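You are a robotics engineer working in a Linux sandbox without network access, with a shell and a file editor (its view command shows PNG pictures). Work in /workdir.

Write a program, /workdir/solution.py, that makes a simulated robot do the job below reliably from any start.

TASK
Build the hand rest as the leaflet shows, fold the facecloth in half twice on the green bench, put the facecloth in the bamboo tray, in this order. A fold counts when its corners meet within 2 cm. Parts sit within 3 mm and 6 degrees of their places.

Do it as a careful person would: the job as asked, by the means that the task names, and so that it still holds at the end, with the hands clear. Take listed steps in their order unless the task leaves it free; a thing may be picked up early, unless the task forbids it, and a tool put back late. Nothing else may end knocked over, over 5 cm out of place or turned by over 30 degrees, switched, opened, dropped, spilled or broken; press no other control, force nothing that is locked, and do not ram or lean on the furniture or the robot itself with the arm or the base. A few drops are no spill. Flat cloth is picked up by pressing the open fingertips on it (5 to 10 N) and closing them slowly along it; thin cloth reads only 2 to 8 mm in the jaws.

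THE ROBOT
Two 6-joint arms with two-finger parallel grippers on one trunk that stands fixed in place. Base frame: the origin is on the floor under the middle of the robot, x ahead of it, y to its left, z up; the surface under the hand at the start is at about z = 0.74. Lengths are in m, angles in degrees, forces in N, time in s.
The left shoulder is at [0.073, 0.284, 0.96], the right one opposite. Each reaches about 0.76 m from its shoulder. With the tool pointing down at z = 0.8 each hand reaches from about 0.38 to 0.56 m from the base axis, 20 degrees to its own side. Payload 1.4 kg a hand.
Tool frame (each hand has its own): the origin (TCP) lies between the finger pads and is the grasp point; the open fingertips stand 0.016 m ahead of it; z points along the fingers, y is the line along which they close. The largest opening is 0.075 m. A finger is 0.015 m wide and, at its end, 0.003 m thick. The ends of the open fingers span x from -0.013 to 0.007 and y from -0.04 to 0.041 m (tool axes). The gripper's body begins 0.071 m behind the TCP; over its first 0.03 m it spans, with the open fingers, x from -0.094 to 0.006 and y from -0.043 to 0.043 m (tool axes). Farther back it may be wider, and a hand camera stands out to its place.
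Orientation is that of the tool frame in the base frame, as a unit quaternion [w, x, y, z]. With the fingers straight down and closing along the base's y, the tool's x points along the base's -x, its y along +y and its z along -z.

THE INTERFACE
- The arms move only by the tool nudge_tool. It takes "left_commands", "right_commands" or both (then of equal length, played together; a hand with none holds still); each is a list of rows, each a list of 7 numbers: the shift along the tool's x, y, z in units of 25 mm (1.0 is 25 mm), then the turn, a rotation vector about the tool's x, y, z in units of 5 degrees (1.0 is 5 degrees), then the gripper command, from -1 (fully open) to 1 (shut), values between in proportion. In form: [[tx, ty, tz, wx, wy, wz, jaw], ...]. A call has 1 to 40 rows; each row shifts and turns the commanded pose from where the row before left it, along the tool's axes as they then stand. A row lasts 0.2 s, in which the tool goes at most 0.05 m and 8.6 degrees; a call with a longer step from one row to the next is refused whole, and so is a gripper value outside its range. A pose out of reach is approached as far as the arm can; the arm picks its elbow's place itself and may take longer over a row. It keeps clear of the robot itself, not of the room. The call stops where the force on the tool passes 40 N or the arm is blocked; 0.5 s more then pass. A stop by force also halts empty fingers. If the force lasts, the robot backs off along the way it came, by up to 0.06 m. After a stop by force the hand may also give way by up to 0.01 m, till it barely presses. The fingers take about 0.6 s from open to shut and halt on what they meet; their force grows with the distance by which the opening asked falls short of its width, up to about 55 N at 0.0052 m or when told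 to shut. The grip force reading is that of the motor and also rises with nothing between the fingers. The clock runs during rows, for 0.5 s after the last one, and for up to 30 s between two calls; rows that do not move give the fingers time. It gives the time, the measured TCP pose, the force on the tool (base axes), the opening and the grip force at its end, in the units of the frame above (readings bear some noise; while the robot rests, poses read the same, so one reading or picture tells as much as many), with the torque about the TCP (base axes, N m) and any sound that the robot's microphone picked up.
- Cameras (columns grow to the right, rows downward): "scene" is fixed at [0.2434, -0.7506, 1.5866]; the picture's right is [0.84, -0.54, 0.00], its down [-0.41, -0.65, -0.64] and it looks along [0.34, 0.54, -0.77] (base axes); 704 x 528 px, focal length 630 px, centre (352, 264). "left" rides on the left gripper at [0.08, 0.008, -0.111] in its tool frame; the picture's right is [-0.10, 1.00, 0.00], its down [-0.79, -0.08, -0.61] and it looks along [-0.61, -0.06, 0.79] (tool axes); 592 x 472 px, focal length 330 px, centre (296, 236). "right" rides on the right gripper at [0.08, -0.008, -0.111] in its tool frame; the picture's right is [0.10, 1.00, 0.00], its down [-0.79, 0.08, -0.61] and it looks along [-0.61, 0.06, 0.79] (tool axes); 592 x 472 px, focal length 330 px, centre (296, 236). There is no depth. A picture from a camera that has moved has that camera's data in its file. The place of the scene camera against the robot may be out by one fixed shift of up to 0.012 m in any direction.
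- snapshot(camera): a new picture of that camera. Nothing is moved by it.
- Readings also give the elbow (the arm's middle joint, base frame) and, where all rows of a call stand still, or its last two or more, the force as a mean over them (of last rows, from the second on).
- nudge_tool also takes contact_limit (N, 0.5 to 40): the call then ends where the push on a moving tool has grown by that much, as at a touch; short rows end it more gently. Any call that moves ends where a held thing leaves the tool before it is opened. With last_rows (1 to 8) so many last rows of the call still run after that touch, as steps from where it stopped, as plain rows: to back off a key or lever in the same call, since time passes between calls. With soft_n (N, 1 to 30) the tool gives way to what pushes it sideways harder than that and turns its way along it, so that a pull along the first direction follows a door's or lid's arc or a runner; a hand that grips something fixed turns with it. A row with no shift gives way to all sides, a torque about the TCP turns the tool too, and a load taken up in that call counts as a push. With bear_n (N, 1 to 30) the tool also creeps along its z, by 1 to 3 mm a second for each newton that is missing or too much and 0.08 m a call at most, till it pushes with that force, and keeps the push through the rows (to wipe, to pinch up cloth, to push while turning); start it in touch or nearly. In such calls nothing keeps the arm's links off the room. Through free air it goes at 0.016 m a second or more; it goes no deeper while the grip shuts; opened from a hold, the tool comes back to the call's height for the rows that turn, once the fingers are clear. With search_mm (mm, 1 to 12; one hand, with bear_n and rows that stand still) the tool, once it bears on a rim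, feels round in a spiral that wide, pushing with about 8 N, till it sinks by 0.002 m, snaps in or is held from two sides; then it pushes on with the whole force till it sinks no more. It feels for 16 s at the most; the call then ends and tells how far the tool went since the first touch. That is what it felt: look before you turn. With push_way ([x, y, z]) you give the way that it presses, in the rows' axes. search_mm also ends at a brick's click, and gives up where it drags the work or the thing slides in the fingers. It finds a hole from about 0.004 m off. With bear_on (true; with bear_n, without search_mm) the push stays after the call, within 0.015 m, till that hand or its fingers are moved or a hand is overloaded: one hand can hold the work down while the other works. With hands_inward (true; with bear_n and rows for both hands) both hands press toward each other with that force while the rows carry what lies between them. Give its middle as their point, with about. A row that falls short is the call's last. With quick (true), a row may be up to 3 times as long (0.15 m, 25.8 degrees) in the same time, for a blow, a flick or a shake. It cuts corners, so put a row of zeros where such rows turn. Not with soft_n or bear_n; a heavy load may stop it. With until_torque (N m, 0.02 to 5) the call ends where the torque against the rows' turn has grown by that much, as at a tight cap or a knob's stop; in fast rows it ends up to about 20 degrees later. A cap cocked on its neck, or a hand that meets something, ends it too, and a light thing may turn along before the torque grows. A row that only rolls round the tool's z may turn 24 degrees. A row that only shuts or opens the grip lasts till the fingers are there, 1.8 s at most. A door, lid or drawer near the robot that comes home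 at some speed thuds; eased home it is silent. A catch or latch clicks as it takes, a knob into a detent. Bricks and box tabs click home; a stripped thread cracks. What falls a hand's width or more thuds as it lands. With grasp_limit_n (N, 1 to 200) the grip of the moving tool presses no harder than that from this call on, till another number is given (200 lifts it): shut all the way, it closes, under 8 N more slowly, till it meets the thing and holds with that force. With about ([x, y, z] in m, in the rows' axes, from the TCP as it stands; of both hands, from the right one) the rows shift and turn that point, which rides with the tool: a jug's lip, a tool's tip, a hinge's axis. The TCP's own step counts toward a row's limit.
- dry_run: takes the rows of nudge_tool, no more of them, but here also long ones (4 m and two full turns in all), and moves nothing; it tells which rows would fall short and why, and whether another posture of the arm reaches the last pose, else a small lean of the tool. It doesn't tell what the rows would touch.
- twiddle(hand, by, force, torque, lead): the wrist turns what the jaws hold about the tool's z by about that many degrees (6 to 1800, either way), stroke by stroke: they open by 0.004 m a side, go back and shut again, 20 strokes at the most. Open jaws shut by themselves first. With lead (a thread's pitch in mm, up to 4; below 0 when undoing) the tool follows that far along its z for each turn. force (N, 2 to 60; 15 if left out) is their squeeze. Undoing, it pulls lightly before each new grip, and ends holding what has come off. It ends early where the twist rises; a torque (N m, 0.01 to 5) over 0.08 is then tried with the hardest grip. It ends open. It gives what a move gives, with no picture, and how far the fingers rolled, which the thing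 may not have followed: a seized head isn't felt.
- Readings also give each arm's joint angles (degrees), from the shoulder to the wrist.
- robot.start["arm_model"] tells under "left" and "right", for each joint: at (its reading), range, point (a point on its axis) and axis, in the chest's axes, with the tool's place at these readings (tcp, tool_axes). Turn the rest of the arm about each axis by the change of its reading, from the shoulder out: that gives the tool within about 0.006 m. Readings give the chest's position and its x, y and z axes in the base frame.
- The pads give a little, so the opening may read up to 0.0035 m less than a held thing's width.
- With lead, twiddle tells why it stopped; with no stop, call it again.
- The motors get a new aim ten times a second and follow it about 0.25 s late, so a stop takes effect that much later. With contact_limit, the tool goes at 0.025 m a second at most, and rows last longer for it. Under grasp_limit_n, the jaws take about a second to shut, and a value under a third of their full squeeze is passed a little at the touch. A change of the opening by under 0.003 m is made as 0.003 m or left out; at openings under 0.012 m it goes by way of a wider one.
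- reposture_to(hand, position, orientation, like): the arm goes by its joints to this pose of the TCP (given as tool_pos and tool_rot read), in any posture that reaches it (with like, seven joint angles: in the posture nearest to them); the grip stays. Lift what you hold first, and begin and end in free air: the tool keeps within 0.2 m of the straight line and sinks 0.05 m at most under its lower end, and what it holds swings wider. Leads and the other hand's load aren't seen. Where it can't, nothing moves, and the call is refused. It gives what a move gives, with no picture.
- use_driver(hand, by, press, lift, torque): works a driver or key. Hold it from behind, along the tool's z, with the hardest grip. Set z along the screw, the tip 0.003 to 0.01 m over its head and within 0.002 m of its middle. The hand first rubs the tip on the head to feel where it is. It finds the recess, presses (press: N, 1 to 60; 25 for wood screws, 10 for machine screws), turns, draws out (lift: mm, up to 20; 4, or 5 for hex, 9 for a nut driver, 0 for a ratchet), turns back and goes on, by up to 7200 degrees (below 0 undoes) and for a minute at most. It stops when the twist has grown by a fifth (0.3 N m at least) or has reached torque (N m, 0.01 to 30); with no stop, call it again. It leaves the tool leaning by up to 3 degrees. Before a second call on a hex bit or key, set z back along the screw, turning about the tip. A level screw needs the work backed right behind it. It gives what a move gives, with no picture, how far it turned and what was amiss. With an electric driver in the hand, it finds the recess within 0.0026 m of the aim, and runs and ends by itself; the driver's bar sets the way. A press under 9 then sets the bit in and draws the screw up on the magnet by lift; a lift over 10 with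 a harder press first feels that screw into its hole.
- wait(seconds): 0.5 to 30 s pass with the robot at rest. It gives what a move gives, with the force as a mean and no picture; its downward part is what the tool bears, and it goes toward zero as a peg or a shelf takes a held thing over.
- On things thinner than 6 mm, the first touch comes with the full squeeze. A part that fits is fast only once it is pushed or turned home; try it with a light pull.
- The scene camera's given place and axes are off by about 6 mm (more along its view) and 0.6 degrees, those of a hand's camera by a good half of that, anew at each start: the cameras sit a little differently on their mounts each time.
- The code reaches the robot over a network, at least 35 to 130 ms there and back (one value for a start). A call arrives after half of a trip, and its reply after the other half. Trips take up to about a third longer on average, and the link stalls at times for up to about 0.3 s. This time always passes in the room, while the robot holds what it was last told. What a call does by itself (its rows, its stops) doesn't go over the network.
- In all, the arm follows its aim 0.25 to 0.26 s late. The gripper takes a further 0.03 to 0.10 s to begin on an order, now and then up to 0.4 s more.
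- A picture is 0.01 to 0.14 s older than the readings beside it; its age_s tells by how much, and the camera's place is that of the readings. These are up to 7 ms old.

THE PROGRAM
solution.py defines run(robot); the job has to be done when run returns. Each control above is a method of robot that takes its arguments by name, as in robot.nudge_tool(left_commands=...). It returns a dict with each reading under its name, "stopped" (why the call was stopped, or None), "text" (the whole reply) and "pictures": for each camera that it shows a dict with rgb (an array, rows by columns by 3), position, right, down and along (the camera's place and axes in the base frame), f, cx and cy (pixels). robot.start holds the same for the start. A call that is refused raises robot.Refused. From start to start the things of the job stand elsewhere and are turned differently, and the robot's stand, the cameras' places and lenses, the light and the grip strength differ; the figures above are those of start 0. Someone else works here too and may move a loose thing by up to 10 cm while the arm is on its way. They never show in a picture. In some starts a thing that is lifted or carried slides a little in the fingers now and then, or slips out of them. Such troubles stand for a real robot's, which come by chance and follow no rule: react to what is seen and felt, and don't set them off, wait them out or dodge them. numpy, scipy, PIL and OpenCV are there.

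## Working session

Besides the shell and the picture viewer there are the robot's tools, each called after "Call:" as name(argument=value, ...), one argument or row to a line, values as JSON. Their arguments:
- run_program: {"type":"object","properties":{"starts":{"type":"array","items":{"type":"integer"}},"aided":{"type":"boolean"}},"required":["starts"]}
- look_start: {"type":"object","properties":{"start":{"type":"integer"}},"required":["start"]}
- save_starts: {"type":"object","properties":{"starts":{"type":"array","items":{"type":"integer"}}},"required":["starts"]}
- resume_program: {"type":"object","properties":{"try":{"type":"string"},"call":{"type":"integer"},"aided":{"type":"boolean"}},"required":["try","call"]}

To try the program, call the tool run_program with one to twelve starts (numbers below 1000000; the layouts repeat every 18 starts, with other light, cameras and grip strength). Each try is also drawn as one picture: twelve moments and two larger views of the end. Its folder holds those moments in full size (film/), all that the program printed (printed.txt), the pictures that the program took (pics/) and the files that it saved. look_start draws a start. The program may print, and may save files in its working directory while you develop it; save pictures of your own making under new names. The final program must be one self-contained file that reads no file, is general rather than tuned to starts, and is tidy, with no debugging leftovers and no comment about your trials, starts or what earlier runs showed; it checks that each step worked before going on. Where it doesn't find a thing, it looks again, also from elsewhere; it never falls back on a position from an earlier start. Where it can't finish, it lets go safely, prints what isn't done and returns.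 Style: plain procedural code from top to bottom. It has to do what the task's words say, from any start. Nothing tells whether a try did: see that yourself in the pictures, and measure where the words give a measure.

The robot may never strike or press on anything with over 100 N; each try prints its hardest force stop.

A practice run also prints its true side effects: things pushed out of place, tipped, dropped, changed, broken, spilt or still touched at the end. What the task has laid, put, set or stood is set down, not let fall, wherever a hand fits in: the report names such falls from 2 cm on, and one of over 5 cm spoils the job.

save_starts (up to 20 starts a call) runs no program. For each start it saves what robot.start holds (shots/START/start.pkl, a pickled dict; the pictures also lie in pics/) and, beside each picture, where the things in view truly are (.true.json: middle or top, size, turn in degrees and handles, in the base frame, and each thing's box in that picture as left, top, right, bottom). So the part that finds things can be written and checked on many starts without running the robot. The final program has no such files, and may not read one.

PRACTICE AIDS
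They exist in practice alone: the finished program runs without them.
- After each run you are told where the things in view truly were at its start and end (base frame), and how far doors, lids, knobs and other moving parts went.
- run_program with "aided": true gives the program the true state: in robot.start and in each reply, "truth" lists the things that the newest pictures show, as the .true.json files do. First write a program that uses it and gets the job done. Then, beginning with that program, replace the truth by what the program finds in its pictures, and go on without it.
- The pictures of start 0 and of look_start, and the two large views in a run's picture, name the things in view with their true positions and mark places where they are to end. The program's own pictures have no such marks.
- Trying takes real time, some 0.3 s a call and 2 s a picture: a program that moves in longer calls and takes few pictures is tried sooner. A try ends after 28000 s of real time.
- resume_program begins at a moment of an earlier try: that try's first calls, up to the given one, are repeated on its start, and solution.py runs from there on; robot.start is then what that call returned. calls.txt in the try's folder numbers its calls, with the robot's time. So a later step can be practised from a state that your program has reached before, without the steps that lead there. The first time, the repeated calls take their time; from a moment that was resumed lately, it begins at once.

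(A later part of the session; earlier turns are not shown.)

```bash
cd /workdir && cat src/g_build.py
```

```text
# ---------------------------------------------------------------- the hand rest

GRIP_HEIGHT = dict(leg=0.010, bridge=0.0025, cushion=0.0045)
BRIDGE = 2


def locate_tray(hand, guesses, load=None):
    """Look where the tray is thought to be, and round about, till all of it is seen; calibrate the hand on it."""
    spots = list(guesses) + [np.array([x, y * np.sign(S["arm"][hand]["base"][1]), BENCH_Z])
                             for x, y in ((0.42, 0.3), (0.42, 0.05), (0.35, 0.5), (0.55, 0.2))]
    for _ in range(8):
        if not spots:
            break
        travel(hand, vantage(hand, spots.pop(0), 0.40), load, MAX_OPENING if load is None else None)
        view = look(hand)
        fit = search_tray(view)
        log('locate', hand, fit['share'], fit['count'], fit['T'][:3, 3])  #dev
        if fit["share"] > 0.78 and fit["count"] > (250 if S["built"] else 330):
            moved = offset(tray(), fit["T"])
            if not S["bamboo"] or hand in S["bamboo"] or np.linalg.norm(moved[:2]) > 0.06 or abs(moved[5]) > 0.2:
                loosen(TRAY, np.eye(3), 0.0)
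                S["x"][TRAY] = [*fit["T"][:2, 3], np.radians(heading_of(fit["T"][:3, 0]))]
            if see_tray(view, part_boxes(), fit["T"])["good"]:
                if hand not in S["bamboo"]:
                    note_bamboo(view)
                if hand in S["bamboo"]:
                    return view
        if fit["share"] > 0.7 and len(guesses) < 4:
            guesses = [*guesses, fit["T"][:3, 3]]
            spots.insert(0, fit["T"][:3, 3] + 0.03 * way(120 * len(guesses)))
    raise Unfinished("the tray was not found")


def find_tray(start):
    """First finding of the tray, beginning with what the pictures at the start suggest."""
    views = [hand_view(hand, start["pictures"][hand]) for hand in HANDS] + [view_of(start["pictures"]["scene"])]
    fit = max((search_tray(view) for view in views), key=lambda fit: fit["merit"] + fit["count"] / 3000)
    hand = min(HANDS, key=lambda h: np.linalg.norm(fit["T"][:3, 3] - S["arm"][h]["base"]))
    park(other(hand))
    return locate_tray(hand, [fit["T"][:3, 3]])


def tray_view(hand, more=()):
    """A picture from where the hand is, set right by the tray; None if the tray is not where it was."""
    view = look(hand)
    fit = see_tray(view, part_boxes() + list(more))
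    log('  tray', round(fit['share'], 2), fit['count'])  #dev
    return view if fit["good"] or fit["count"] < 60 else None


def overview(hand, swing=0.0, aside=(0, 0, 0), distance=0.36, more=()):
    if hand in S["bamboo"]:
        travel(hand, vantage(hand, tray()[:3, 3] + aside, distance, swing), width=MAX_OPENING)
        view = tray_view(hand, more)
        if view:
            return view
    return locate_tray(hand, [tray()[:3, 3]])


def note_parts(view):
    """Bring the list of loose parts up to date with a picture."""
    built = [(tray() @ part["T"], SIZE[part["kind"]]) for part in S["built"].values()]
    for kind in SIZE:
        found = [dict(kind=kind, T=inverse(tray()) @ T) for T in find_parts(view, kind, built)]
        missed = [part for part in S["loose"] if part["kind"] == kind and
                  all(np.linalg.norm(part["T"][:3, 3] - new["T"][:3, 3]) > 0.035 for new in found)]
        left = sum(seat[0] == kind for index, seat in enumerate(SEATS) if index not in S["built"])
        S["loose"] = [part for part in S["loose"] if part["kind"] != kind] + (found + missed)[:left]
    log('  loose', [(p['kind'][0], mm(p['T'][:3, 3]).tolist(), round(float(p['T'][2, 2]), 1)) for p in S['loose']])  #dev


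def loose_parts(hand, kind):
    """The known loose parts of this kind; while parts are missing, look for them from several sides."""
    looks = [(30, (0, 0, 0)), (-30, (0, 0, 0)), (35, 0.13 * way(-90)), (-35, 0.13 * way(90)), (0, 0.14 * way(180)), (0, 0.12 * way(0))]
    for count, (swing, aside) in enumerate(looks + [(None, None)]):
        parts = [part for part in S["loose"] if part["kind"] == kind]
        if parts and (count >= 2 or len(S["loose"]) + len(S["built"]) == len(SEATS)):
            return parts
        if swing is None:
            raise Unfinished("no loose %s was found" % kind)
        note_parts(overview(hand, swing, aside))


def seat_pose(index):
    """Where a part is to sit; a cushion's place goes by the bridge as it was last seen."""
    kind, middle, _ = SEATS[index]
    if kind == "cushion" and BRIDGE in S["built"]:
        return tray() @ S["built"][BRIDGE]["T"] @ frame(np.eye(3), np.subtract(middle, SEATS[BRIDGE][1]))
    return tray() @ frame(np.eye(3), middle)


def likes(kind, T):
    """The poses that look the same as T and leave the part's y axis level."""
    if kind != "leg":
        return [T @ frame(turn(UP, yaw), 0) for yaw in (0, 180)]
    axis = T[:3, 2] * np.sign(T[2, 2] or 1)
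    if axis[2] > 0.9:
        return [frame(np.column_stack([np.cross(y, axis), y, axis]), T[:3, 3])
                for y in (unit(np.cross(axis, way(yaw))) for yaw in range(0, 360, 15))]
    return [frame(np.column_stack([np.cross(y, z), y, z]), T[:3, 3])
            for z in (axis, -axis) for y in (unit(np.cross(UP, axis)), unit(np.cross(axis, UP)))]


def grip_on(kind, pitch):
    """The tool's pose in the frame of a part that it holds."""
    T = down_pose([0, 0, GRIP_HEIGHT[kind] + 0.012 * (abs(pitch) > 45)], 0, pitch)
    return shifted(T, 0.002 * T[:3, 0] - (0.008 - 0.002 * (kind == "leg")) * T[:3, 2])


def jaws_for(kind):
    return min(SIZE[kind][1] + 0.022, MAX_OPENING)


def awkwardness(hand, T, width, boxes):
    """Cost of working at a pose: little reach or room left, a leaning tool, little of the tray in view."""
    lean = np.degrees(np.arccos(np.clip(-T[2, 2], -1, 1)))
    if lean > 66:
        return 1e4
    reach = min(slack(hand, T), slack(hand, shifted(T, 0.05 * UP)) + 2)
    if reach < -10:
        return 1e3 - reach
    room = clearance(apply(T, gripper_points(width)), boxes)
    c = apply(inverse(T @ S["mount"][hand]) @ tray(), TRAY_EDGES["p"][::6])
    u, v = (c[:, :2] / np.maximum(c[:, 2:], 0.01)).T
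    seen = ((np.abs(u) < 0.88) & (v > -0.7) & (v < 0.4 * np.abs(u) - 0.1)).mean()
    return 15 * max(0, 9 - reach) + 3e4 * max(0, 0.002 - room) + lean / 2 + 0.05 * abs(joints(hand, T)[0][5]) + 40 * max(0, 0.4 - seen)


def plan_grip(hand, part, index):
    """The grip that best suits both taking the part and seating it: cost, the tool in the part's frame, the part."""
    kind, boxes, plans = part["kind"], obstacles(part), []
    T = tray() @ part["T"]
    for pitch in range(-25, 36, 5) if abs(T[2, 2]) > 0.9 else [-65, -60, -55, -50, 50, 55, 60, 65]:
        grip = grip_on(kind, pitch)
        put = min(awkwardness(hand, G @ grip, SIZE[kind][1] + 0.012, boxes) for G in likes(kind, seat_pose(index)))
        plans += [(put + awkwardness(hand, P @ grip, jaws_for(kind), boxes), inverse(T) @ P @ grip, part) for P in likes(kind, T)]
    return min(plans, key=lambda plan: plan[0])


def follow_part(hand, part):
    """Look at a loose part from near by; False if it is no longer there."""
    view = tray_view(hand)
    if not view:
        return False
    doubt = spread(0.003, 0.003, 0.002, 2, 2, 3) if part.get("perched") else spread(0.004, 0.004, 0.0005, 0.3, 0.3, 3)
    fit = fit_part(view, part["kind"], tray() @ part["T"], doubt, part_boxes(part))
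    log('  part', round(fit['share'], 2), fit['count'], round(fit['colour'], 2), mm(offset(tray() @ part['T'], fit['T'])), off_truth(part['kind'], fit['T']))  #dev
    if fit["good"]:
        part["T"] = inverse(tray()) @ fit["T"]
    return fit["good"]


def forget(part):
    S["loose"] = [known for known in S["loose"] if known is not part]


def holding(hand, kind):
    return SIZE[kind][1] - 0.009 < opening(hand) < SIZE[kind][1] + 0.004


def take_part(hand, part, grip):
    """Pick a part up; gives its pose in the tool's frame, or None if it was gone or is not held."""
    kind = part["kind"]
    goal = lambda height=0.0: shifted(tray() @ part["T"] @ grip, height * UP)
    travel(hand, goal(0.05), width=jaws_for(kind))
    there = follow_part(hand, part)
    if there:
        correct(hand, goal(0.03))
        there = not correct(hand, goal())["stopped"]
        settle(hand, goal(), 0.002)
        there = there and follow_part(hand, part)
    forget(part)
    if there:
        settle(hand, goal(), 0.003)
        held = inverse(here(hand)) @ tray() @ part["T"]
        squared = Rotation.from_rotvec(np.cross(held[:3, :3] @ grip[:3, 1], [0, 1, 0])).as_matrix()
        set_jaws(hand, 0.0, 4)
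        show('closed', hand)  #dev
        if holding(hand, kind):
            return frame(squared @ held[:3, :3], held[:3, 3] * [1, 0, 1])
        set_jaws(hand, jaws_for(kind), 3)
    go(hand, shifted(here(hand), 0.06 * UP), speed=0.1)
    return None


def in_hand(view, kind, held):
    """How the part lies in the fingers, and whether it has slid from where it was held."""
    tool, T = view["tool"], view["tool"] @ held
    edges = edges_of(kind, min(1.0, (opening(view["hand"]) + 0.0013) / SIZE[kind][1]))
    near = fit_edges(view, edges, T, in_axes(held[:3, :3], spread(0.001, 0.001, 0.001, 0.5, 0.7, 0.5)), scales=SCALES[2:])
    far = best_fit(view, edges, T, in_axes(held[:3, :3], spread(0.007, 0.001, 0.007, 0.5, 8, 0.5)), (), 8, 0.95, (-0.5, 0.5, -1, 1))
    worth = [fit["share"] + colour_match(view, kind, fit["T"], []) for fit in (near, far)]
    slid = near["share"] < 0.65 and far["share"] > 0.7 and worth[1] > worth[0] + 0.25
    log('  hand', [(round(f['share'], 2), f['count'], round(w, 2), mm(np.kron(np.eye(2), held[:3, :3]) @ offset(T, f['T']))[[0, 2, 4]].tolist()) for f, w in zip((near, far), worth)], 'SLID' * int(slid), off_truth(kind, (far if slid else near)['T']))  #dev
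    return inverse(tool) @ (far if slid else near)["T"], slid


def see_bridge(view, blockers):
    """Bring the seated bridge's pose up to date, for it has some play on its legs."""
    bridge, seat = S["built"][BRIDGE], seat_pose(BRIDGE)
    fit = best_fit(view, edges_of("bridge"), tray() @ bridge["T"], spread(0.001, 0.001, 0.0005, 0.2, 0.2, 0.4), blockers + part_boxes(bridge))
    log('  bridge', round(fit['share'], 2), fit['count'], mm(offset(seat, fit['T'])), off_truth('bridge', fit['T']))  #dev
    if fit["share"] > 0.6 and fit["count"] > 30 and np.linalg.norm(offset(seat, fit["T"])[:3]) < 0.005:
        bridge["T"] = inverse(tray()) @ fit["T"]


def seat_part(hand, index, held):
    """Carry the part to its place and sink it in."""
    kind, _, depth = SEATS[index]
    if held[2, 2] > 0:
        held = held @ frame(turn([1, 0, 0], 180), 0)
    spin = inverse(seat_pose(index)) @ min(likes(kind, seat_pose(index)), key=lambda G: awkwardness(
        hand, G @ inverse(held), SIZE[kind][1] + 0.012, obstacles()))
    taken = held
    goal = lambda gap: shifted(seat_pose(index) @ spin @ inverse(held), (depth + gap) * UP)
    travel(hand, goal(0.016), apply(held, SURFACE[kind][::3]), speed=0.13)
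    for attempt in range(4):
        for gap in (0.011, 0.007, 0.004):
            if not holding(hand, kind):
                return
            view = tray_view(hand, [(here(hand) @ held, SIZE[kind])])
            if not view:
                view = locate_tray(hand, [tray()[:3, 3]], apply(held, SURFACE[kind][::3]))
                travel(hand, goal(0.016), apply(held, SURFACE[kind][::3]), speed=0.13)
                continue
            held, slid = in_hand(view, kind, taken)
            taken = held if slid else taken
            if kind == "cushion":
                see_bridge(view, [(view["tool"] @ held, SIZE[kind])])
            correct(hand, goal(gap))
        for _ in range(4):
            if np.linalg.norm((here(hand) @ held)[:2, 3] - seat_pose(index)[:2, 3]) > 0.0007:
                correct(hand, goal(0.003))
        log('  over', mm(offset(seat_pose(index) @ spin, here(hand) @ held)))  #dev
        if np.linalg.norm((here(hand) @ held)[:2, 3] - seat_pose(index)[:2, 3]) > 0.004 and attempt < 3:
            continue
        if attempt % 2 == 0:
            move(hand, shifted(S["aim"][hand], -(depth + 0.022) * UP), speed=0.03)
        else:
            play({hand: [S["aim"][hand]] * 5}, bear_n=12, search_mm=4, push_way=list(map(float, -pose(hand)[2, :3])))
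        high = (here(hand) @ held)[2, 3] - seat_pose(index)[2, 3]
        show('pressed', hand); log('  high', round(high * 1000, 1), mm(offset(seat_pose(index) @ spin, here(hand) @ held)))  #dev
        ease_off(hand)
        show('eased', hand)  #dev
        if high < max(0.25 * depth, 0.002) or attempt == 3:
            return
        rise(hand, depth + 0.012 - high)


def misfit(view, index):
    """By how much the part's outline lies off its place in the picture (None if little of it is seen), and its pose."""
    kind, seat = SEATS[index][0], seat_pose(index)
    others = [(shifted(B, -0.0015 * UP), size) for B, size in part_boxes() if np.linalg.norm(B[:3, 3] - seat[:3, 3]) > 0.01]
    others += [(tray() @ frame(np.eye(3), TRAY_BOXES[0][0]), TRAY_BOXES[0][1])]
    fit = fit_part(view, kind, seat, spread(0.003, 0.003, 0.003, 2.5, 2.5, 2), others)
    X, u, across, _ = seen_edges(view, edges_of(kind), fit["T"], others)
    if len(X) < 30:
        return None, fit["T"]
    shift = ((u - project(view, apply(seat @ inverse(fit["T"]), X))) * across).sum(1)
    off = np.percentile(np.abs(shift) * np.linalg.norm(X - view["T"][:3, 3], axis=1) / view["f"], 90)
    log('  sits', index, round(fit['share'], 2), fit['count'], round(fit['colour'], 2), mm(offset(seat, fit['T'])), 'off', round(off * 1000, 1), in_tray(kind))  #dev
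    return off if fit["share"] > 0.6 and (fit["colour"] > 0.2 or fit["share"] > 0.8) else np.inf, fit["T"]


def inspect(hand, indices):
    """Look at these parts from the side of the rest; one that two pictures show out of place counts as loose again."""
    seat = seat_pose(BRIDGE)
    swing = wrap(heading_of(seat[:3, 1]) - heading_of(seat[:3, 3] - S["arm"][hand]["base"]), 180)
    swing = float(np.clip(swing, -45, 45))
    doubted = {index: [] for index in indices}
    for turned in (swing, 0.4 * swing - 25 * np.sign(swing or 1), 0.7 * swing):
        view = overview(hand, turned, 0.8 * (seat[:3, 3] - tray()[:3, 3]), 0.28)
        if max(S["built"]) > BRIDGE:
            see_bridge(view, [])
        for index in list(doubted):
            off, T = misfit(view, index)
            if off is not None:
                doubted[index].append((off, T))
                if off < 0.0017:
                    del doubted[index]
        if all(len(sightings) >= 2 for sightings in doubted.values()):
            break
    for index, sightings in doubted.items():
        if sightings:
            off, T = min(sightings, key=lambda sighting: sighting[0])
            part = S["built"].pop(index)
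            if np.isfinite(off):
                S["loose"].append(dict(part, T=inverse(tray()) @ T, perched=True))
    return view


def build_hand_rest(hand):
    for _ in range(14):
        missing = [index for index in range(len(SEATS)) if index not in S["built"]]
        if not missing:
            return
        index, kind = missing[0], SEATS[missing[0]][0]
        parts = loose_parts(hand, kind)
        parts = [part for part in parts if part.get("perched")] or parts
        cost, grip, part = min((plan_grip(hand, part, index) for part in parts), key=lambda plan: plan[0])
        log('=====', index, kind, hand, round(cost), mm(part['T'][:3, 3]), 'lean', np.degrees(np.arccos(min(1, -grip[2, 2]))).round())  #dev
        if cost > 1000:
            forget(part)
            continue
        held = take_part(hand, part, grip)
        if held is not None:
            seat_part(hand, index, held)
            S["built"][index] = dict(kind=kind, T=inverse(tray()) @ seat_pose(index))
            set_jaws(hand, SIZE[kind][1] + 0.014, 3)
            rise(hand, 0.05)
            loosen(TRAY, np.diag([0.001, 0.001, 0.007]) ** 2)
            inspect(hand, [k for k in S["built"] if SEATS[k][0] == kind])
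        if index not in S["built"] and not any(part.get("perched") for part in S["loose"]):
            note_parts(overview(hand))
    raise Unfinished("the hand rest is not complete")
```

```bash
cd /workdir && cat src/h_cloth.py
```

```text
# ---------------------------------------------------------------- seeing the cloth and the free bench

CLOTH_Z = BENCH_Z + 0.004
MAP_LOW, MAP_HIGH, MAP_STEP = np.array([-0.05, -0.55]), np.array([0.95, 0.95]), 0.0025
UNSEEN, OTHER, GREEN, PINK = range(4)


def colours(view):
    """Each pixel's class: the bench's green, the cloth's pink or something else."""
    red, yellow, _ = np.moveaxis(tints(view["smooth"]), -1, 0)
    green = (red < -0.05) & (yellow - red > 0.21)
    pink = (red > 0.14) & (red - 1.6 * yellow > 0.14)
    classes = np.select([pink, green], [PINK, GREEN], OTHER).astype(np.uint8)
    paint_boxes(classes, view, part_boxes(), OTHER)
    return classes * view["free"]


def chart(view, z=CLOTH_Z):
    """The picture's classes laid out on the bench."""
    _, pixels, seen = top_view(view, z, MAP_LOW, MAP_HIGH, MAP_STEP)
    return sample(colours(view), pixels, nearest=True) * seen


def cells(points):
    """The chart's column and row for places on the bench."""
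    return ((np.asarray(points)[..., :2] - MAP_LOW) / MAP_STEP)[..., ::-1]


def places(columns_rows, z=CLOTH_Z):
    xy = MAP_LOW + MAP_STEP * np.asarray(columns_rows, float)[..., ::-1]
    return np.concatenate([xy, np.full_like(xy[..., :1], z)], -1)


def disc(radius):
    return cv2.getStructuringElement(cv2.MORPH_ELLIPSE, (2 * int(round(radius / MAP_STEP)) + 1,) * 2)


def cloth_in(classes):
    """The cloth in a chart: its cells, outline, area and middle, and the places where it runs out of sight."""
    pink = cv2.morphologyEx((classes == PINK).astype(np.uint8), cv2.MORPH_CLOSE, disc(0.0025))
    contours = cv2.findContours(pink, cv2.RETR_EXTERNAL, cv2.CHAIN_APPROX_NONE)[0]
    contour = max(contours, key=cv2.contourArea, default=None)
    if contour is None or cv2.contourArea(contour) * MAP_STEP ** 2 < 0.003:
        return None
    mask = cv2.drawContours(np.zeros_like(pink), [contour], 0, 1, -1)
    outline = places(contour[:, 0])
    hidden = sample(cv2.dilate((classes == UNSEEN).astype(np.uint8), disc(0.005)), contour[:, 0], nearest=True) > 0
    return dict(mask=mask, outline=outline, area=mask.sum() * MAP_STEP ** 2, hidden=outline[hidden],
                middle=places(np.argwhere(mask).mean(0)[::-1]))


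def lookout(hand, target, avoid=None):
    """A high pose from which the camera sees the bench round target as steeply and as freely as may be."""
    base, options = S["arm"][hand]["base"], []
    for swing in range(-90, 91, 30):
        for pitch in range(-30, 31, 10):
            for roll in range(-30, 31, 10):
                R = down_pose([0, 0, 0], heading_of(target - base) + swing, pitch, roll)
                ray = apply(R @ S["mount"][hand], unit([0, -0.27, 1])) - (R @ S["mount"][hand])[:3, 3]
                for distance in (0.55, 0.48):
                    T = shifted(R, target - distance * ray - (R @ S["mount"][hand])[:3, 3])
                    cost = np.degrees(np.arccos(-ray[2])) + 150 * (0.55 - distance) + 0.05 * abs(swing)
                    cost += 20 * max(0, 6 - slack(hand, T)) + 500 * max(0, 0.2 - T[0, 3])
                    if avoid is not None:
                        cost += max(0, 60 - np.degrees(np.linalg.norm(offset(avoid, T)[3:])))
                    options.append((cost, T))
    return min(options, key=lambda option: option[0])[1]


def meet_tray(hand):
    """Calibrate the second hand on the tray, as far as it gets a good view of it."""
    for T in (vantage(hand, tray()[:3, 3], 0.40), lookout(hand, tray()[:3, 3]), vantage(hand, tray()[:3, 3], 0.46, 25)):
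        travel(hand, T, width=MAX_OPENING, speed=0.25)
        view = look(hand)
        fit = see_tray(view, part_boxes(), need=0.8, tries=80)
        log('meet', hand, round(fit['share'], 2), fit['count'])  #dev
        note_bench(chart(view))
        if fit["good"]:
            return note_bamboo(view)


def nearest_hand(p):
    return min(HANDS, key=lambda hand: np.linalg.norm(p - S["arm"][hand]["base"]))


def survey(target=None):
    """Look from above, and elsewhere if need be, till the whole cloth is seen; gives the cloth."""
    spots = [np.array([x, y, CLOTH_Z]) for x, y in ((0.45, 0.2), (0.3, 0.55), (0.45, -0.15), (0.6, 0.45), (0.3, -0.5))]
    classes, T, cloth, hand = None, None, None, None
    for _ in range(7):
        if target is None:
            guess = cloth_in(chart(view_of(S["robot"].snapshot(camera="scene")["pictures"]["scene"]))) if len(spots) == 5 else None
            spots = [guess["middle"]] * bool(guess) + spots if guess else spots
            target, classes = spots.pop(0), None
        if classes is None and (hand is None or hand != nearest_hand(target)):
            hand = nearest_hand(target)
            park(other(hand))
        T = lookout(hand, target, T)
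        travel(hand, T, width=MAX_OPENING, speed=0.25)
        view = look(hand)
        see_tray(view, part_boxes(), need=0.8)
        new = chart(view)
        note_bench(new)
        cloth = cloth_in(new)
        classes = new if classes is None or (cloth and not len(cloth["hidden"])) else np.where(classes == UNSEEN, new, classes)
        cloth = cloth_in(classes)
        log('  survey', hand, cloth and (round(float(cloth['area']), 4), len(cloth['hidden']), cloth['middle'][:2]))  #dev
        if cloth and len(cloth["hidden"]) < 4:
            break
        target = cloth and (cloth["middle"] + cloth["hidden"].mean(0)) / 2
    if not cloth:
        raise Unfinished("the facecloth was not found")
    S["cloth"] = cloth
    return cloth


def note_bench(classes):
    """Add a chart to what is known of the bench, and find what stands on it besides the tray."""
    S["bench"] = np.maximum(S["bench"], np.minimum(classes, GREEN))
    free = cv2.morphologyEx((S["bench"] == GREEN).astype(np.uint8), cv2.MORPH_CLOSE, disc(0.008))
    S["free"] = cv2.morphologyEx(free, cv2.MORPH_OPEN, disc(0.012))
    rest = np.zeros_like(free)
    if S["free"].any():
        cv2.fillConvexPoly(rest, cv2.convexHull(cv2.findNonZero(S["free"])), 1)
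    S["free"] = cv2.morphologyEx(S["free"] | rest & (S["bench"] == UNSEEN), cv2.MORPH_CLOSE, disc(0.008))
    corners = apply(tray(), ring(np.add(TRAY_SIZE[:2], 0.09), 0.02, 0)[0])
    cv2.fillConvexPoly(rest, np.round(cells(corners)).astype(np.int32), 0)
    rest[:int(cells([0.3, 0])[1])] = 0
    rest = cv2.morphologyEx(rest * (S["bench"] == OTHER) * (1 - free), cv2.MORPH_OPEN, disc(0.015))
    S["distance"] = cv2.distanceTransform(1 - rest, cv2.DIST_L2, 3) * MAP_STEP


def corners_of(cloth, arm=0.03):
    """The outline's corners in turn: place, inward direction, angle and index on the outline."""
    outline = walk(np.vstack([cloth["outline"], cloth["outline"][:1]]), 0.002)[0]
    outline = ndimage.gaussian_filter1d(outline, 1.0, axis=0, mode="wrap")
    if np.cross(outline, np.roll(outline, -1, 0))[:, 2].sum() < 0:
        outline = outline[::-1]
    n = int(arm / 0.002)
    ahead, back = np.roll(outline, -n, 0) - outline, np.roll(outline, n, 0) - outline
    angles = np.degrees(np.arctan2(np.cross(ahead, back)[:, 2], (ahead * back).sum(1))) % 360
    peaks = np.flatnonzero((angles == ndimage.minimum_filter1d(angles, 2 * n, mode="wrap")) & (angles < 150))
    return outline, [dict(p=outline[k], inward=unit(unit(ahead[k]) + unit(back[k])), angle=angles[k], index=k) for k in peaks]


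def sharp_corner(view, p):
    """The square corner of the cloth near p in this picture, where its two straight edges meet; None if there is none."""
    cloth = cloth_in(chart(view))
    if not cloth:
        return None
    outline, corners = corners_of(cloth)
    seen = np.linalg.norm(outline[:, None] - np.vstack([cloth["hidden"], [9, 9, 9]]), axis=2).min(1) > 0.004
    for corner in sorted(corners, key=lambda c: np.linalg.norm(c["p"] - p)):
        lines = []
        for sign in (1, -1):
            k = (corner["index"] + sign * np.arange(5, 35)) % len(outline)
            arc = outline[k[np.cumprod(seen[k]) > 0]]
            if len(arc) >= 8:
                along = np.linalg.svd(arc - arc.mean(0))[2][0]
                lines.append((arc.mean(0), along * np.sign(along @ (arc[-1] - arc[0]))))
        if len(lines) == 2 and abs(lines[0][1] @ lines[1][1]) < 0.6 and np.linalg.norm(corner["p"] - p) < 0.05:
            (a, u), (b, v) = lines
            s = np.linalg.solve(np.column_stack([u, -v])[:2], (b - a)[:2])[0]
            return dict(corner, p=a + s * u, inward=unit(u + v))
    return None
```

```bash
cd /workdir && cat src/i_handle.py
```

```text
# ---------------------------------------------------------------- handling the cloth

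SIDE = 0.298
STIFFNESS = np.array([80.0, 80.0, 80.0, 10.0, 10.0, 10.0])
QUARTERS = np.array([[-1, -1, 0], [1, -1, 0], [1, 1, 0], [-1, 1, 0]]) / 2
INSET = 0.022
# For one, two and four layers: the fingers' opening, the inner one's depth beyond the usual, the tool's tilt,
# the share of the opening by which the hand goes inward while it closes, and the least opening that shows a hold.
GRIPS = {1: dict(width=0.04, deeper=0.0, tilt=3, draw=0.3, least=0.001),
         2: dict(width=0.046, deeper=0.006, tilt=12, draw=0.45, least=0.001),
         4: dict(width=0.06, deeper=0.016, tilt=17, draw=0.45, least=0.0055)}
SIDES = dict(left=(1, 3), right=(-1, 0))


def tips(T):
    return apply(T, [0, 0, TIP])


def leaning(hand, p, heading, pitch=0.0, roll=0.0):
    """The fingertips at p, the tool leaning outward as little as the arm needs."""
    outward = heading_of(p - S["arm"][hand]["base"])
    upright = down_pose(p, outward + np.clip(wrap(heading - outward), -105, 105), pitch, roll)[:3, :3]
    best = (-np.inf, None)
    for lean in [*range(0, 61, 2), *range(-2, -21, -2)]:
        R = turn(way(outward - 90), lean) @ upright
        T = frame(R, p - TIP * R[:, 2])
        best = min(best, (slack(hand, T), T), key=lambda option: -option[0])
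        if best[0] >= 6:
            break
    return best[1]


def bother(hand, p, *attitude):
    """Cost of having the fingertips at p: a tool that has to lean (at the bench it may not), little reach or little room left."""
    T = leaning(hand, p, *attitude) if p[2] > BENCH_Z else down_pose(p, *attitude) @ frame(np.eye(3), -TIP * UP)
    lean = np.degrees(np.linalg.norm(offset(T, down_pose(p, *attitude))[3:]))
    lacks = 0.035 - gap_to(apply(T, OPEN_GRIPPER), *rest_box()), 0.014 - room_for(shifted(T, 0.017 * UP), 0.046)
    return lean ** 2 / 30 + 10 * max(0, 6 + 2 * (p[2] <= BENCH_Z) - slack(hand, T)) + 3000 * np.maximum(lacks, 0).sum()


def strain(hand, points):
    """How awkward it is for a hand to have its fingertips at these places."""
    r, z = np.linalg.norm((np.asarray(points) - S["arm"][hand]["base"])[..., :2], axis=-1), np.asarray(points)[..., 2] - BENCH_Z
    lean = np.maximum(r - 0.47 + 2 * z * z, 0) * 215 * (1 - z)
    return lean ** 2 / 30 + 3000 * np.maximum(0.26 - r, 0) + 3000 * np.maximum(0.23 - np.asarray(points)[..., 0], 0)


def beyond(points, T, size):
    """How far these places lie outside the footprint of a box."""
    return (np.abs(apply(inverse(T), points)[..., :2]) - np.array(size[:2]) / 2).max(-1)


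def crowding(points):
    """Cost of cloth at these places (the last but one axis) for lying off the free bench or near other things."""
    at = cells(points)
    inside = sample(cv2.distanceTransform(S["free"], cv2.DIST_L2, 3) * MAP_STEP, at, nearest=True)
    lacks = [0.025 - inside, 0.035 - sample(S["distance"], at), 0.035 - beyond(points, tray(), TRAY_SIZE),
             0.08 - beyond(points, seat_pose(BRIDGE), SIZE["bridge"])]
    return 5000 * np.maximum(lacks, 0).max(-1).sum(0) + 60 * (inside == 0).sum(-1)


def squares():
    """Corners of many places for the spread cloth (near right, far right, far left, near left) and the cost of each."""
    xs, ys, yaws = (a.ravel() for a in np.meshgrid(np.arange(0.3, 0.56, 0.01), np.arange(-0.2, 0.5, 0.01), np.arange(-45, 6, 5)))
    turns = Rotation.from_rotvec(np.outer(np.radians(yaws), UP)).as_matrix()
    corners = np.einsum("nij,kj->nki", turns, SIDE * QUARTERS) + np.column_stack([xs, ys, 0 * xs + CLOTH_Z])[:, None]
    cost = crowding(np.concatenate([corners + s * (np.roll(corners, 1, 1) - corners) for s in (0, 0.25, 0.5, 0.75)], 1))
    cost += 2000 * np.maximum(0.26 - corners[:, :, 0], 0).sum(1) + 2 * strain("right", corners[:, 0]) + 2 * np.maximum(yaws, 0)
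    return corners, cost + strain("right", corners[:, :2]).sum(1) + strain("left", corners[:, 2:]).sum(1)


def four_corners(cloth):
    """The outline's outermost points along the two crossed lines on which it is longest, counterclockwise."""
    reach = cloth["outline"] @ np.array([way(heading) for heading in range(0, 360, 2)]).T
    first = reach.max(0).reshape(4, -1).sum(0).argmax()
    return cloth["outline"][reach.argmax(0)[first::45]]


def room_for(T, width):
    """How far the gripper at T keeps from the bench and all that stands on it."""
    at = apply(T, gripper_points(width))
    return min(clearance(at, obstacles()), (sample(S["distance"], cells(at)) + 0.2 * (at[:, 2] - BENCH_Z)).min() - 0.025)


def plan_pinch(hand, corner, inward, swing, leeway=10, grip=GRIPS[1], beside=None, toward=None):
    """Cost and pose of the best way to set one fingertip on the cloth's corner and the other, lower one outside it on the bench.
    swing: degrees between the way inward and that of the closing; beside: the other hand's pose; toward: a side for the tool to face."""
    spot = corner + (0.026 + 0.005 * abs(swing) / 45) * inward + grip["deeper"] * way(heading_of(inward) + swing)
    tilt, plans = np.radians(grip["tilt"]), []
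    for off in (d for d in range(-leeway, leeway + 1, 10) if abs(swing + d) < 56):
        closing = heading_of(inward) + swing + off
        p = np.array([*spot[:2], BENCH_Z]) + grip["width"] / 2 * (np.sin(tilt) * UP - np.cos(tilt) * way(closing))
        for heading in (closing + 90, closing - 90):
            for pitch in range(-25, 41, 5) if toward is None or way(heading) @ toward > 0 else ():
                R = turn(way(closing - 90), grip["tilt"]) @ down_pose(p, heading, pitch)[:3, :3]
                T = frame(R, p - TIP * R[:, 2])
                reach = min(slack(hand, T), slack(hand, shifted(T, 0.06 * UP)) + 3)
                plans.append((off * off / 60 + abs(pitch) + 15 * max(0, 8 - reach) + 0.03 * abs(joints(hand, T)[0][5]), T))
    best = (np.inf, None)
    for cost, T in sorted(plans, key=lambda plan: plan[0]):
        if cost < best[0]:
            room = room_for(shifted(T, 0.017 * UP), grip["width"] + 0.01)
            if beside is not None:
                room = min(room, *[apart({hand: shifted(T, lift * UP), other(hand): beside}) + 0.002 for lift in (0, 0.03, 0.07)])
            best = min(best, (cost + 1e4 * max(0, 0.012 - room), T), key=lambda plan: plan[0])
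    return best


def apart(poses):
    """The gap between the two arms."""
    clouds = []
    for hand, T in poses.items():
        links, axes = joint_axes(hand, T)
        parts = ((apply(T, gripper_points(0.045)), 0.01), (walk(links[2:5], 0.03)[0], 0.05), (walk(links[1:3], 0.03)[0], 0.07),
                 (links[4] - np.outer([0.025, 0.05], axes[4]), 0.06))
        clouds.append(np.vstack([np.column_stack([points, np.full(len(points), radius)]) for points, radius in parts]))
    a, b = clouds
    return (np.linalg.norm(a[:, None, :3] - b[:, :3], axis=2) - a[:, None, 3] - b[:, 3]).min()


def hover(hand, T):
    """Go above a pinch and look."""
    above = leaning(hand, tips(T) + 0.07 * UP, heading_of(-T[:3, 0]))
    travel(hand, shifted(T, 0.07 * UP) if slack(hand, shifted(T, 0.07 * UP)) > 0 else above, width=MAX_OPENING, speed=0.25)
    return look(hand)


def outermost(view, p, inward, reach=0.05, margin=0.0):
    """The cloth's outermost point near p in this picture; None if the cloth does not end there, or within margin of what is hidden."""
    cloth = cloth_in(chart(view))
    if not cloth:
        return None
    off = cloth["outline"] - p
    best = cloth["outline"][(off @ inward + 0.25 * np.linalg.norm(off, axis=1) + 9 * (np.linalg.norm(off, axis=1) > reach)).argmin()]
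    cut_off = (np.linalg.norm(cloth["hidden"] - best, axis=1) < margin).any()
    return best if np.linalg.norm(best - p) < reach - 0.005 and not cut_off else None


def pressing(hand, force):
    """The command under which the soft arm presses this much harder with its fingertips, without sliding."""
    points, axes = joint_axes(hand, pose(hand))
    torques = (np.cross(tips(pose(hand)) - points, -force * UP) * axes).sum(1)
    return bent(hand, S["aim"][hand], torques / STIFFNESS)


def push(hand):
    return S["now"][hand + "_contact_force"][2]


def touch(hand, T):
    """Come down on T till the fingertips bear lightly; False if the hand does not get there."""
    for height in (0.025, 0.012, 0.010):
        if height > 0.01 or np.linalg.norm((tips(here(hand)) - tips(T))[:2]) > 0.002:
            correct(hand, shifted(T, height * UP))
    if np.linalg.norm(tips(here(hand)) - tips(T)) > 0.03:
        return False
    free = push(hand)
    for step in ((tips(here(hand)) - tips(T))[2] + 0.002, 0.005, 0.005, 0.006, 0.006, 0.006):
        before = pose(hand)[2, 3]
        move(hand, shifted(S["aim"][hand], -step * UP), speed=0.04)
        if push(hand) > max(free, 0) + 1.5 and before - pose(hand)[2, 3] < step - 0.0025:
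            break
    return True


def pinch(hand, T, inward, grip, force):
    """Press the open fingertips on the cloth, close them slowly and lift a little; True if the cloth is held.
    Meanwhile the hand goes inward and sinks, so that the outer finger slides along the bench."""
    closing, width = T[:3, 1] * np.sign(T[:3, 1] @ inward), grip["width"]
    slide = width * (grip["draw"] * closing * [1, 1, 0] - 0.3 * closing[2] * UP)
    S["jaw"][hand] = width
    if not touch(hand, T):
        return False
    light, touched, lacking = S["aim"][hand], pose(hand), force - push(hand)
    move(hand, pressing(hand, lacking if lacking < -3 else max(lacking, 1.5)), speed=0.04)
    stages = np.linspace(0, 1, 8)[1:]
    play({hand: [shifted(S["aim"][hand], s * slide) for s in stages]}, {hand: width * (1 - stages)})
    set_jaws(hand, 0.0)
    log('  shut', hand, mm(tips(here(hand)) - tips(T)), S['now'][hand + '_contact_force'], opening(hand))  #dev
    if opening(hand) < 0.003 and grip["tilt"] < 7:
        feel_bench(hand, BENCH_Z + 0.001)
    eased = shifted(light, pose(hand)[:3, 3] - touched[:3, 3])
    move(hand, eased, shifted(eased, 0.01 * UP), speed=0.05)
    return opening(hand) > grip["least"]


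def holds_cloth(hand):
    return opening(hand) > 0.001


def glide(legs, speed, widths=None):
    """Move the hands through their commanded poses, pushed aside or up wherever a gripper would come near the hand rest."""
    paths, (B, size) = route(legs, speed), rest_box()
    for hand, path in paths.items():
        clouds = [apply(true_pose(hand, T), gripper_points(0.05)) for T in path]
        tip = apply(inverse(B), tips(path[np.argmin([gap_to(cloud, B, size) for cloud in clouds])]))
        aside = B[:3, :3] @ unit((tip - np.clip(tip, -np.array(size) / 2, np.array(size) / 2)) * [1, 1, 0])
        needs, away = min((([next((d for d in np.arange(0, 0.15, 0.003) if gap_to(cloud + d * v, B, size) > 0.014), 0.15) for cloud in clouds], v)
                           for v in (aside, UP)), key=lambda option: max(option[0]))
        if max(needs): log('  STEERED', hand, mm([max(needs), needs[-1]]), away.round(1))  #dev
        rows = np.arange(len(path))
        shifts = np.minimum((needs - 0.008 * np.abs(rows - rows[:, None])).max(1), 0.008 * (rows + 1))
        paths[hand] = [shifted(T, d * away) for T, d in zip(path, shifts)]
    return play(paths, widths and {hand: np.linspace(*widths[hand], len(path)) for hand, path in paths.items()})


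def let_go(hands, onward=(0, 0, 0), sweep_by=0.015, width=0.04):
    """Open the fingers and lift them off the cloth; onward: the way in which the held edge is to fall."""
    if not hands:
        return
    aims = {hand: true_pose(hand, S["aim"][hand]) for hand in hands}
    aside = {hand: T[:3, 1] * np.sign(T[:3, 1] @ onward) for hand, T in aims.items()}

    def moved(hand, more=0.0):
        shift = width / 2 * aside[hand] * [1, 1, np.sign(aside[hand][2])] + more
        return reading_for(hand, within_reach(hand, shifted(aims[hand], shift)))
    glide({hand: [moved(hand)] for hand in hands}, 0.04, {hand: np.maximum([0.012, width], S["jaw"][hand]) for hand in hands})
    cshow('opened')  #dev
    glide({hand: [moved(hand, sweep_by * np.array(onward) + z * UP) for z in (0.02, 0.065)] for hand in hands}, 0.07)
    for hand in hands:
        rise(hand, aims[hand][2, 3] + 0.04 - here(hand)[2, 3])


def carry(paths, speed=0.1):
    """Take the fingertips of each hand through its places, each with the tool's attitude; True if all went well."""
    reply = glide({hand: [reading_for(hand, leaning(hand, *stop)) for stop in path] for hand, path in paths.items()}, speed)
    arrived = all(np.linalg.norm(tips(here(hand)) - path[-1][0]) < 0.04 for hand, path in paths.items())
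    return arrived and not reply["stopped"] and all(map(holds_cloth, paths))


def set_down(hands):
    """Lower what is held to the bench where the hands are, and let it go."""
    for _ in range(2):
        places = {hand: tips(here(hand)) for hand in hands}
        if any(holds_cloth(hand) and p[2] > CLOTH_Z + 0.03 for hand, p in places.items()):
            carry({hand: [([max(p[0], 0.26), p[1], CLOTH_Z + 0.02], facing(hand))] for hand, p in places.items()})
    let_go(hands)


def facing(hand):
    """The heading of a hand's tool, were it stood upright."""
    R = here(hand)[:3, :3]
    return heading_of(-Rotation.align_vectors([-UP], [R[:, 2]])[0].as_matrix() @ R[:, 0])


def target_for(corners, inertia=1500):
    """The square to spread the cloth on, as a place for each of its corners; inertia weighs the way there."""
    places, cost = squares()
    ways = np.array([((places - np.roll(corners, -k, 0)) ** 2).sum((1, 2)) for k in range(4)])
    total = cost + inertia * ways.min(0)
    for _ in range(12):
        best = total.argmin()
        if plan_pair(places[best])[0] < 50:
            break
        total += 15 * (np.linalg.norm(places - places[best], axis=2).max(1) < 0.035)
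    log('target', places[best].mean(0)[:2], 'cost', round(cost[best]), 'of', round(cost.min()))  #dev
    return np.roll(places[best], ways[:, best].argmin(), 0)


def seize(hand, corner, inward, swings, leeway=10, grip=GRIPS[1], beside=None, toward=None):
    """Find a corner of the cloth from above and pinch it, trying each swing in turn.
    Gives by how much this hand saw it off the given place, or None if it holds nothing."""
    off = np.zeros(3)
    for swing, (force, steeper) in zip(swings, ((7, 0), (9, 3), (9, -2))):
        tried = dict(grip, tilt=grip["tilt"] + steeper)

        def plan():
            return plan_pinch(hand, corner + off, inward, swing, leeway, tried, None if beside is None else shifted(beside, off), toward)
        cost, T = plan()
        seen = outermost(hover(hand, T), corner + off, inward) if cost < 200 else None
        log('  seize', hand, round(cost), None if seen is None else mm(seen - corner)[:2])  #dev
        if seen is None:
            break
        T, off = shifted(T, seen - corner - off), seen - corner
        if room_for(shifted(T, 0.017 * UP), grip["width"]) < 0.008 or slack(hand, T) < 3:
            cost, T = plan()
            log('  replanned', round(cost))  #dev
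        if cost < 130:
            if pinch(hand, T, way(heading_of(inward) + swing), tried, force):
                return off
            let_go([hand], -inward, 0.0)
    return None


def stroke(hand, start, end):
    """Fingertip places and headings along a straight stroke over the bench."""
    points = [(start + s * (end - start)) * [1, 1, 0] + (BENCH_Z + 0.003) * UP for s in np.linspace(0, 1, 5)]
    return [(p, heading_of(p - S["arm"][hand]["base"])) for p in points]


def pull(hand, start, end):
    """Set the shut fingertips on the cloth and slide it along the bench."""
    park(other(hand))
    poses = [leaning(hand, *stop) for stop in stroke(hand, start, end)]
    travel(hand, leaning(hand, start + 0.07 * UP, heading_of(-poses[0][:3, 0])), width=0.0, speed=0.25)
    if touch(hand, poses[0]):
        press = (S["aim"][hand] - reading_for(hand, poses[0]))[2, 3] - 0.002
        glide({hand: [shifted(reading_for(hand, T), press * UP) for T in poses]}, 0.07)
        log('  pulled', hand, mm(press * UP)[2], mm(tips(here(hand)) - end), S['now'][hand + '_contact_force'])  #dev
    rise(hand, 0.05)


def axes_of(corners):
    """The directions ahead and to the left along the sides of a four-cornered piece."""
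    ahead, left = corners[1] + corners[2] - corners[0] - corners[3], corners[2] + corners[3] - corners[0] - corners[1]
    ahead = unit(unit(ahead) + np.cross(unit(left), UP))
    return ahead, np.cross(UP, ahead)


def in_order(corners, ahead=-20):
    """The corners as near right, far right, far left and near left."""
    return max((np.roll(corners, k, 0) for k in range(4)), key=lambda c: axes_of(c)[0] @ way(ahead))


def plan_pair(corners):
    """Cost of pinching the two near corners from the front, and the right hand's pose for it."""
    ahead, left = axes_of(corners)
    guess = leaning("right", corners[0] + INSET * left, heading_of(left), 20)
    first, T = plan_pinch("left", corners[3], unit(ahead - left), 45, beside=guess, toward=left)
    second, T = plan_pinch("right", corners[0], unit(ahead + left), -45, beside=T)
    log('pair', round(first), round(second), 'yaw', round(heading_of(ahead)))  #dev
    return first + second, T


def seize_pair(corners, swings, order=HANDS, beside=None, towards=None, **options):
    """Pinch both near corners; gives by how much each hand saw its own off its place, or None with both hands empty.
    beside: where the second hand is going to be; towards: the side that each tool is to face."""
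    ahead, left = axes_of(corners)
    offs, beside = {}, plan_pair(corners)[1] if beside is None else beside
    park(order[1])
    for hand in order:
        side, near = SIDES[hand]
        off = seize(hand, corners[near], unit(ahead - side * left), side * np.array(swings), beside=beside, toward=towards and towards[hand], **options)
        if off is None:
            return let_go(list(offs), -ahead, 0.0)
        offs[hand], beside = off, shifted(here(hand), -off)
    return offs


def hang_and_lay(corners, square):
    """Lift the cloth by its near corners till it hangs free, and lay it out on the square."""
    offs = seize_pair(corners, (45, 0, -45))
    if not offs:
        return
    ahead, left = axes_of(square)
    width = min(np.linalg.norm(corners[0] - corners[3]) + 0.01, SIDE) - 2 * INSET - 0.004
    rise, lay = {}, {}
    for hand, (side, _) in SIDES.items():
        start, heading = tips(here(hand)), facing(hand)
        middle = square.mean(0) + side * width / 2 * left + offs[hand] / 2
        turned = wrap(heading_of(left * np.sign(here(hand)[:3, 1] @ (ahead - side * left))) + 180 - heading)
        pitch = -10 * side * np.sign(way(heading + turned) @ left)
        top = middle - 0.185 * ahead + 0.305 * UP
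        rise[hand] = [(start + (top - start) * [s ** 2, s ** 2, s], heading + s * turned, pitch) for s in np.linspace(0, 1, 7)[1:]]
        lay[hand] = [(middle + s * ahead + z * UP, heading + turned, pitch)
                     for s, z in ((-0.165, 0.28), (-0.115, 0.255), (-0.07, 0.225), (-0.01, 0.165), (0.045, 0.105), (0.1, 0.045), (0.135, 0.008))]
        log('  turn', hand, round(heading), round(turned))  #dev
    if carry(rise, 0.12) or any(map(holds_cloth, HANDS)) and tips(here("left"))[2] > CLOTH_Z + 0.15:
        if carry(lay, 0.1):
            return let_go(HANDS, ahead)
    set_down(HANDS)


def is_flat(cloth, corners):
    sides = np.linalg.norm(corners - np.roll(corners, 1, 0), axis=1)
    diagonals = np.linalg.norm(corners[:2] - corners[2:], axis=1) / np.sqrt(2)
    size = np.sqrt(cloth["area"])
    log('shape', (sides * 1000).round(), (diagonals * 1000).round(), 'area', round(size * 1000))  #dev
    return size > SIDE - 0.014 and sides.min() > size - 0.018 and diagonals.min() > size - 0.014


def spread_out(cloth):
    """One step toward a flat cloth; gives the place where it then lies, or None if it is ready to be folded."""
    corners = in_order(four_corners(cloth))
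    flat, handy = is_flat(cloth, corners), plan_pair(corners)[0] < 80
    if handy and flat and strain("right", corners[1]) + strain("left", corners[2]) < 50:
        return None
    S["pulls"] += 1
    if handy and np.linalg.norm(corners[0] - corners[3]) > min(0.21, 0.27 - 0.02 * S["pulls"]):
        S["pulls"] = 0
        square = in_order(target_for(corners, 0))
        hang_and_lay(corners, square)
        return square.mean(0)
    goals, plans = target_for(corners), []
    for corner, goal, weight in zip(corners, goals, (1, 0.3, 0.3, 1)):
        inward = unit(cloth["middle"] - corner)
        need = weight * ((corner - goal) @ inward + 0.5 * np.linalg.norm(goal - corner))
        start = spot_on(cloth, corner)
        for hand in HANDS:
            cost = sum(bother(hand, *stop) for stop in stroke(hand, start, start + goal - corner)[::2])
            plans.append((cost / 8000 - need + 0.01 * (hand != nearest_hand(cloth["middle"])), hand, start, start + goal - corner))
    log('pull', [round(1000 * p[0]) for p in plans], *[np.round(x[:2], 2) for x in min(plans, key=lambda plan: plan[0])[2:]])  #dev
    pull(*min(plans, key=lambda plan: plan[0])[1:])
    return (cloth["middle"] + goals.mean(0)) / 2


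def spot_on(cloth, corner):
    """The place nearest to a corner that lies well on the cloth."""
    spots = places(np.argwhere(cv2.erode(cloth["mask"], disc(0.018)))[:, ::-1])
    return spots[np.linalg.norm(spots - corner, axis=1).argmin()] if len(spots) else cloth["middle"]
```

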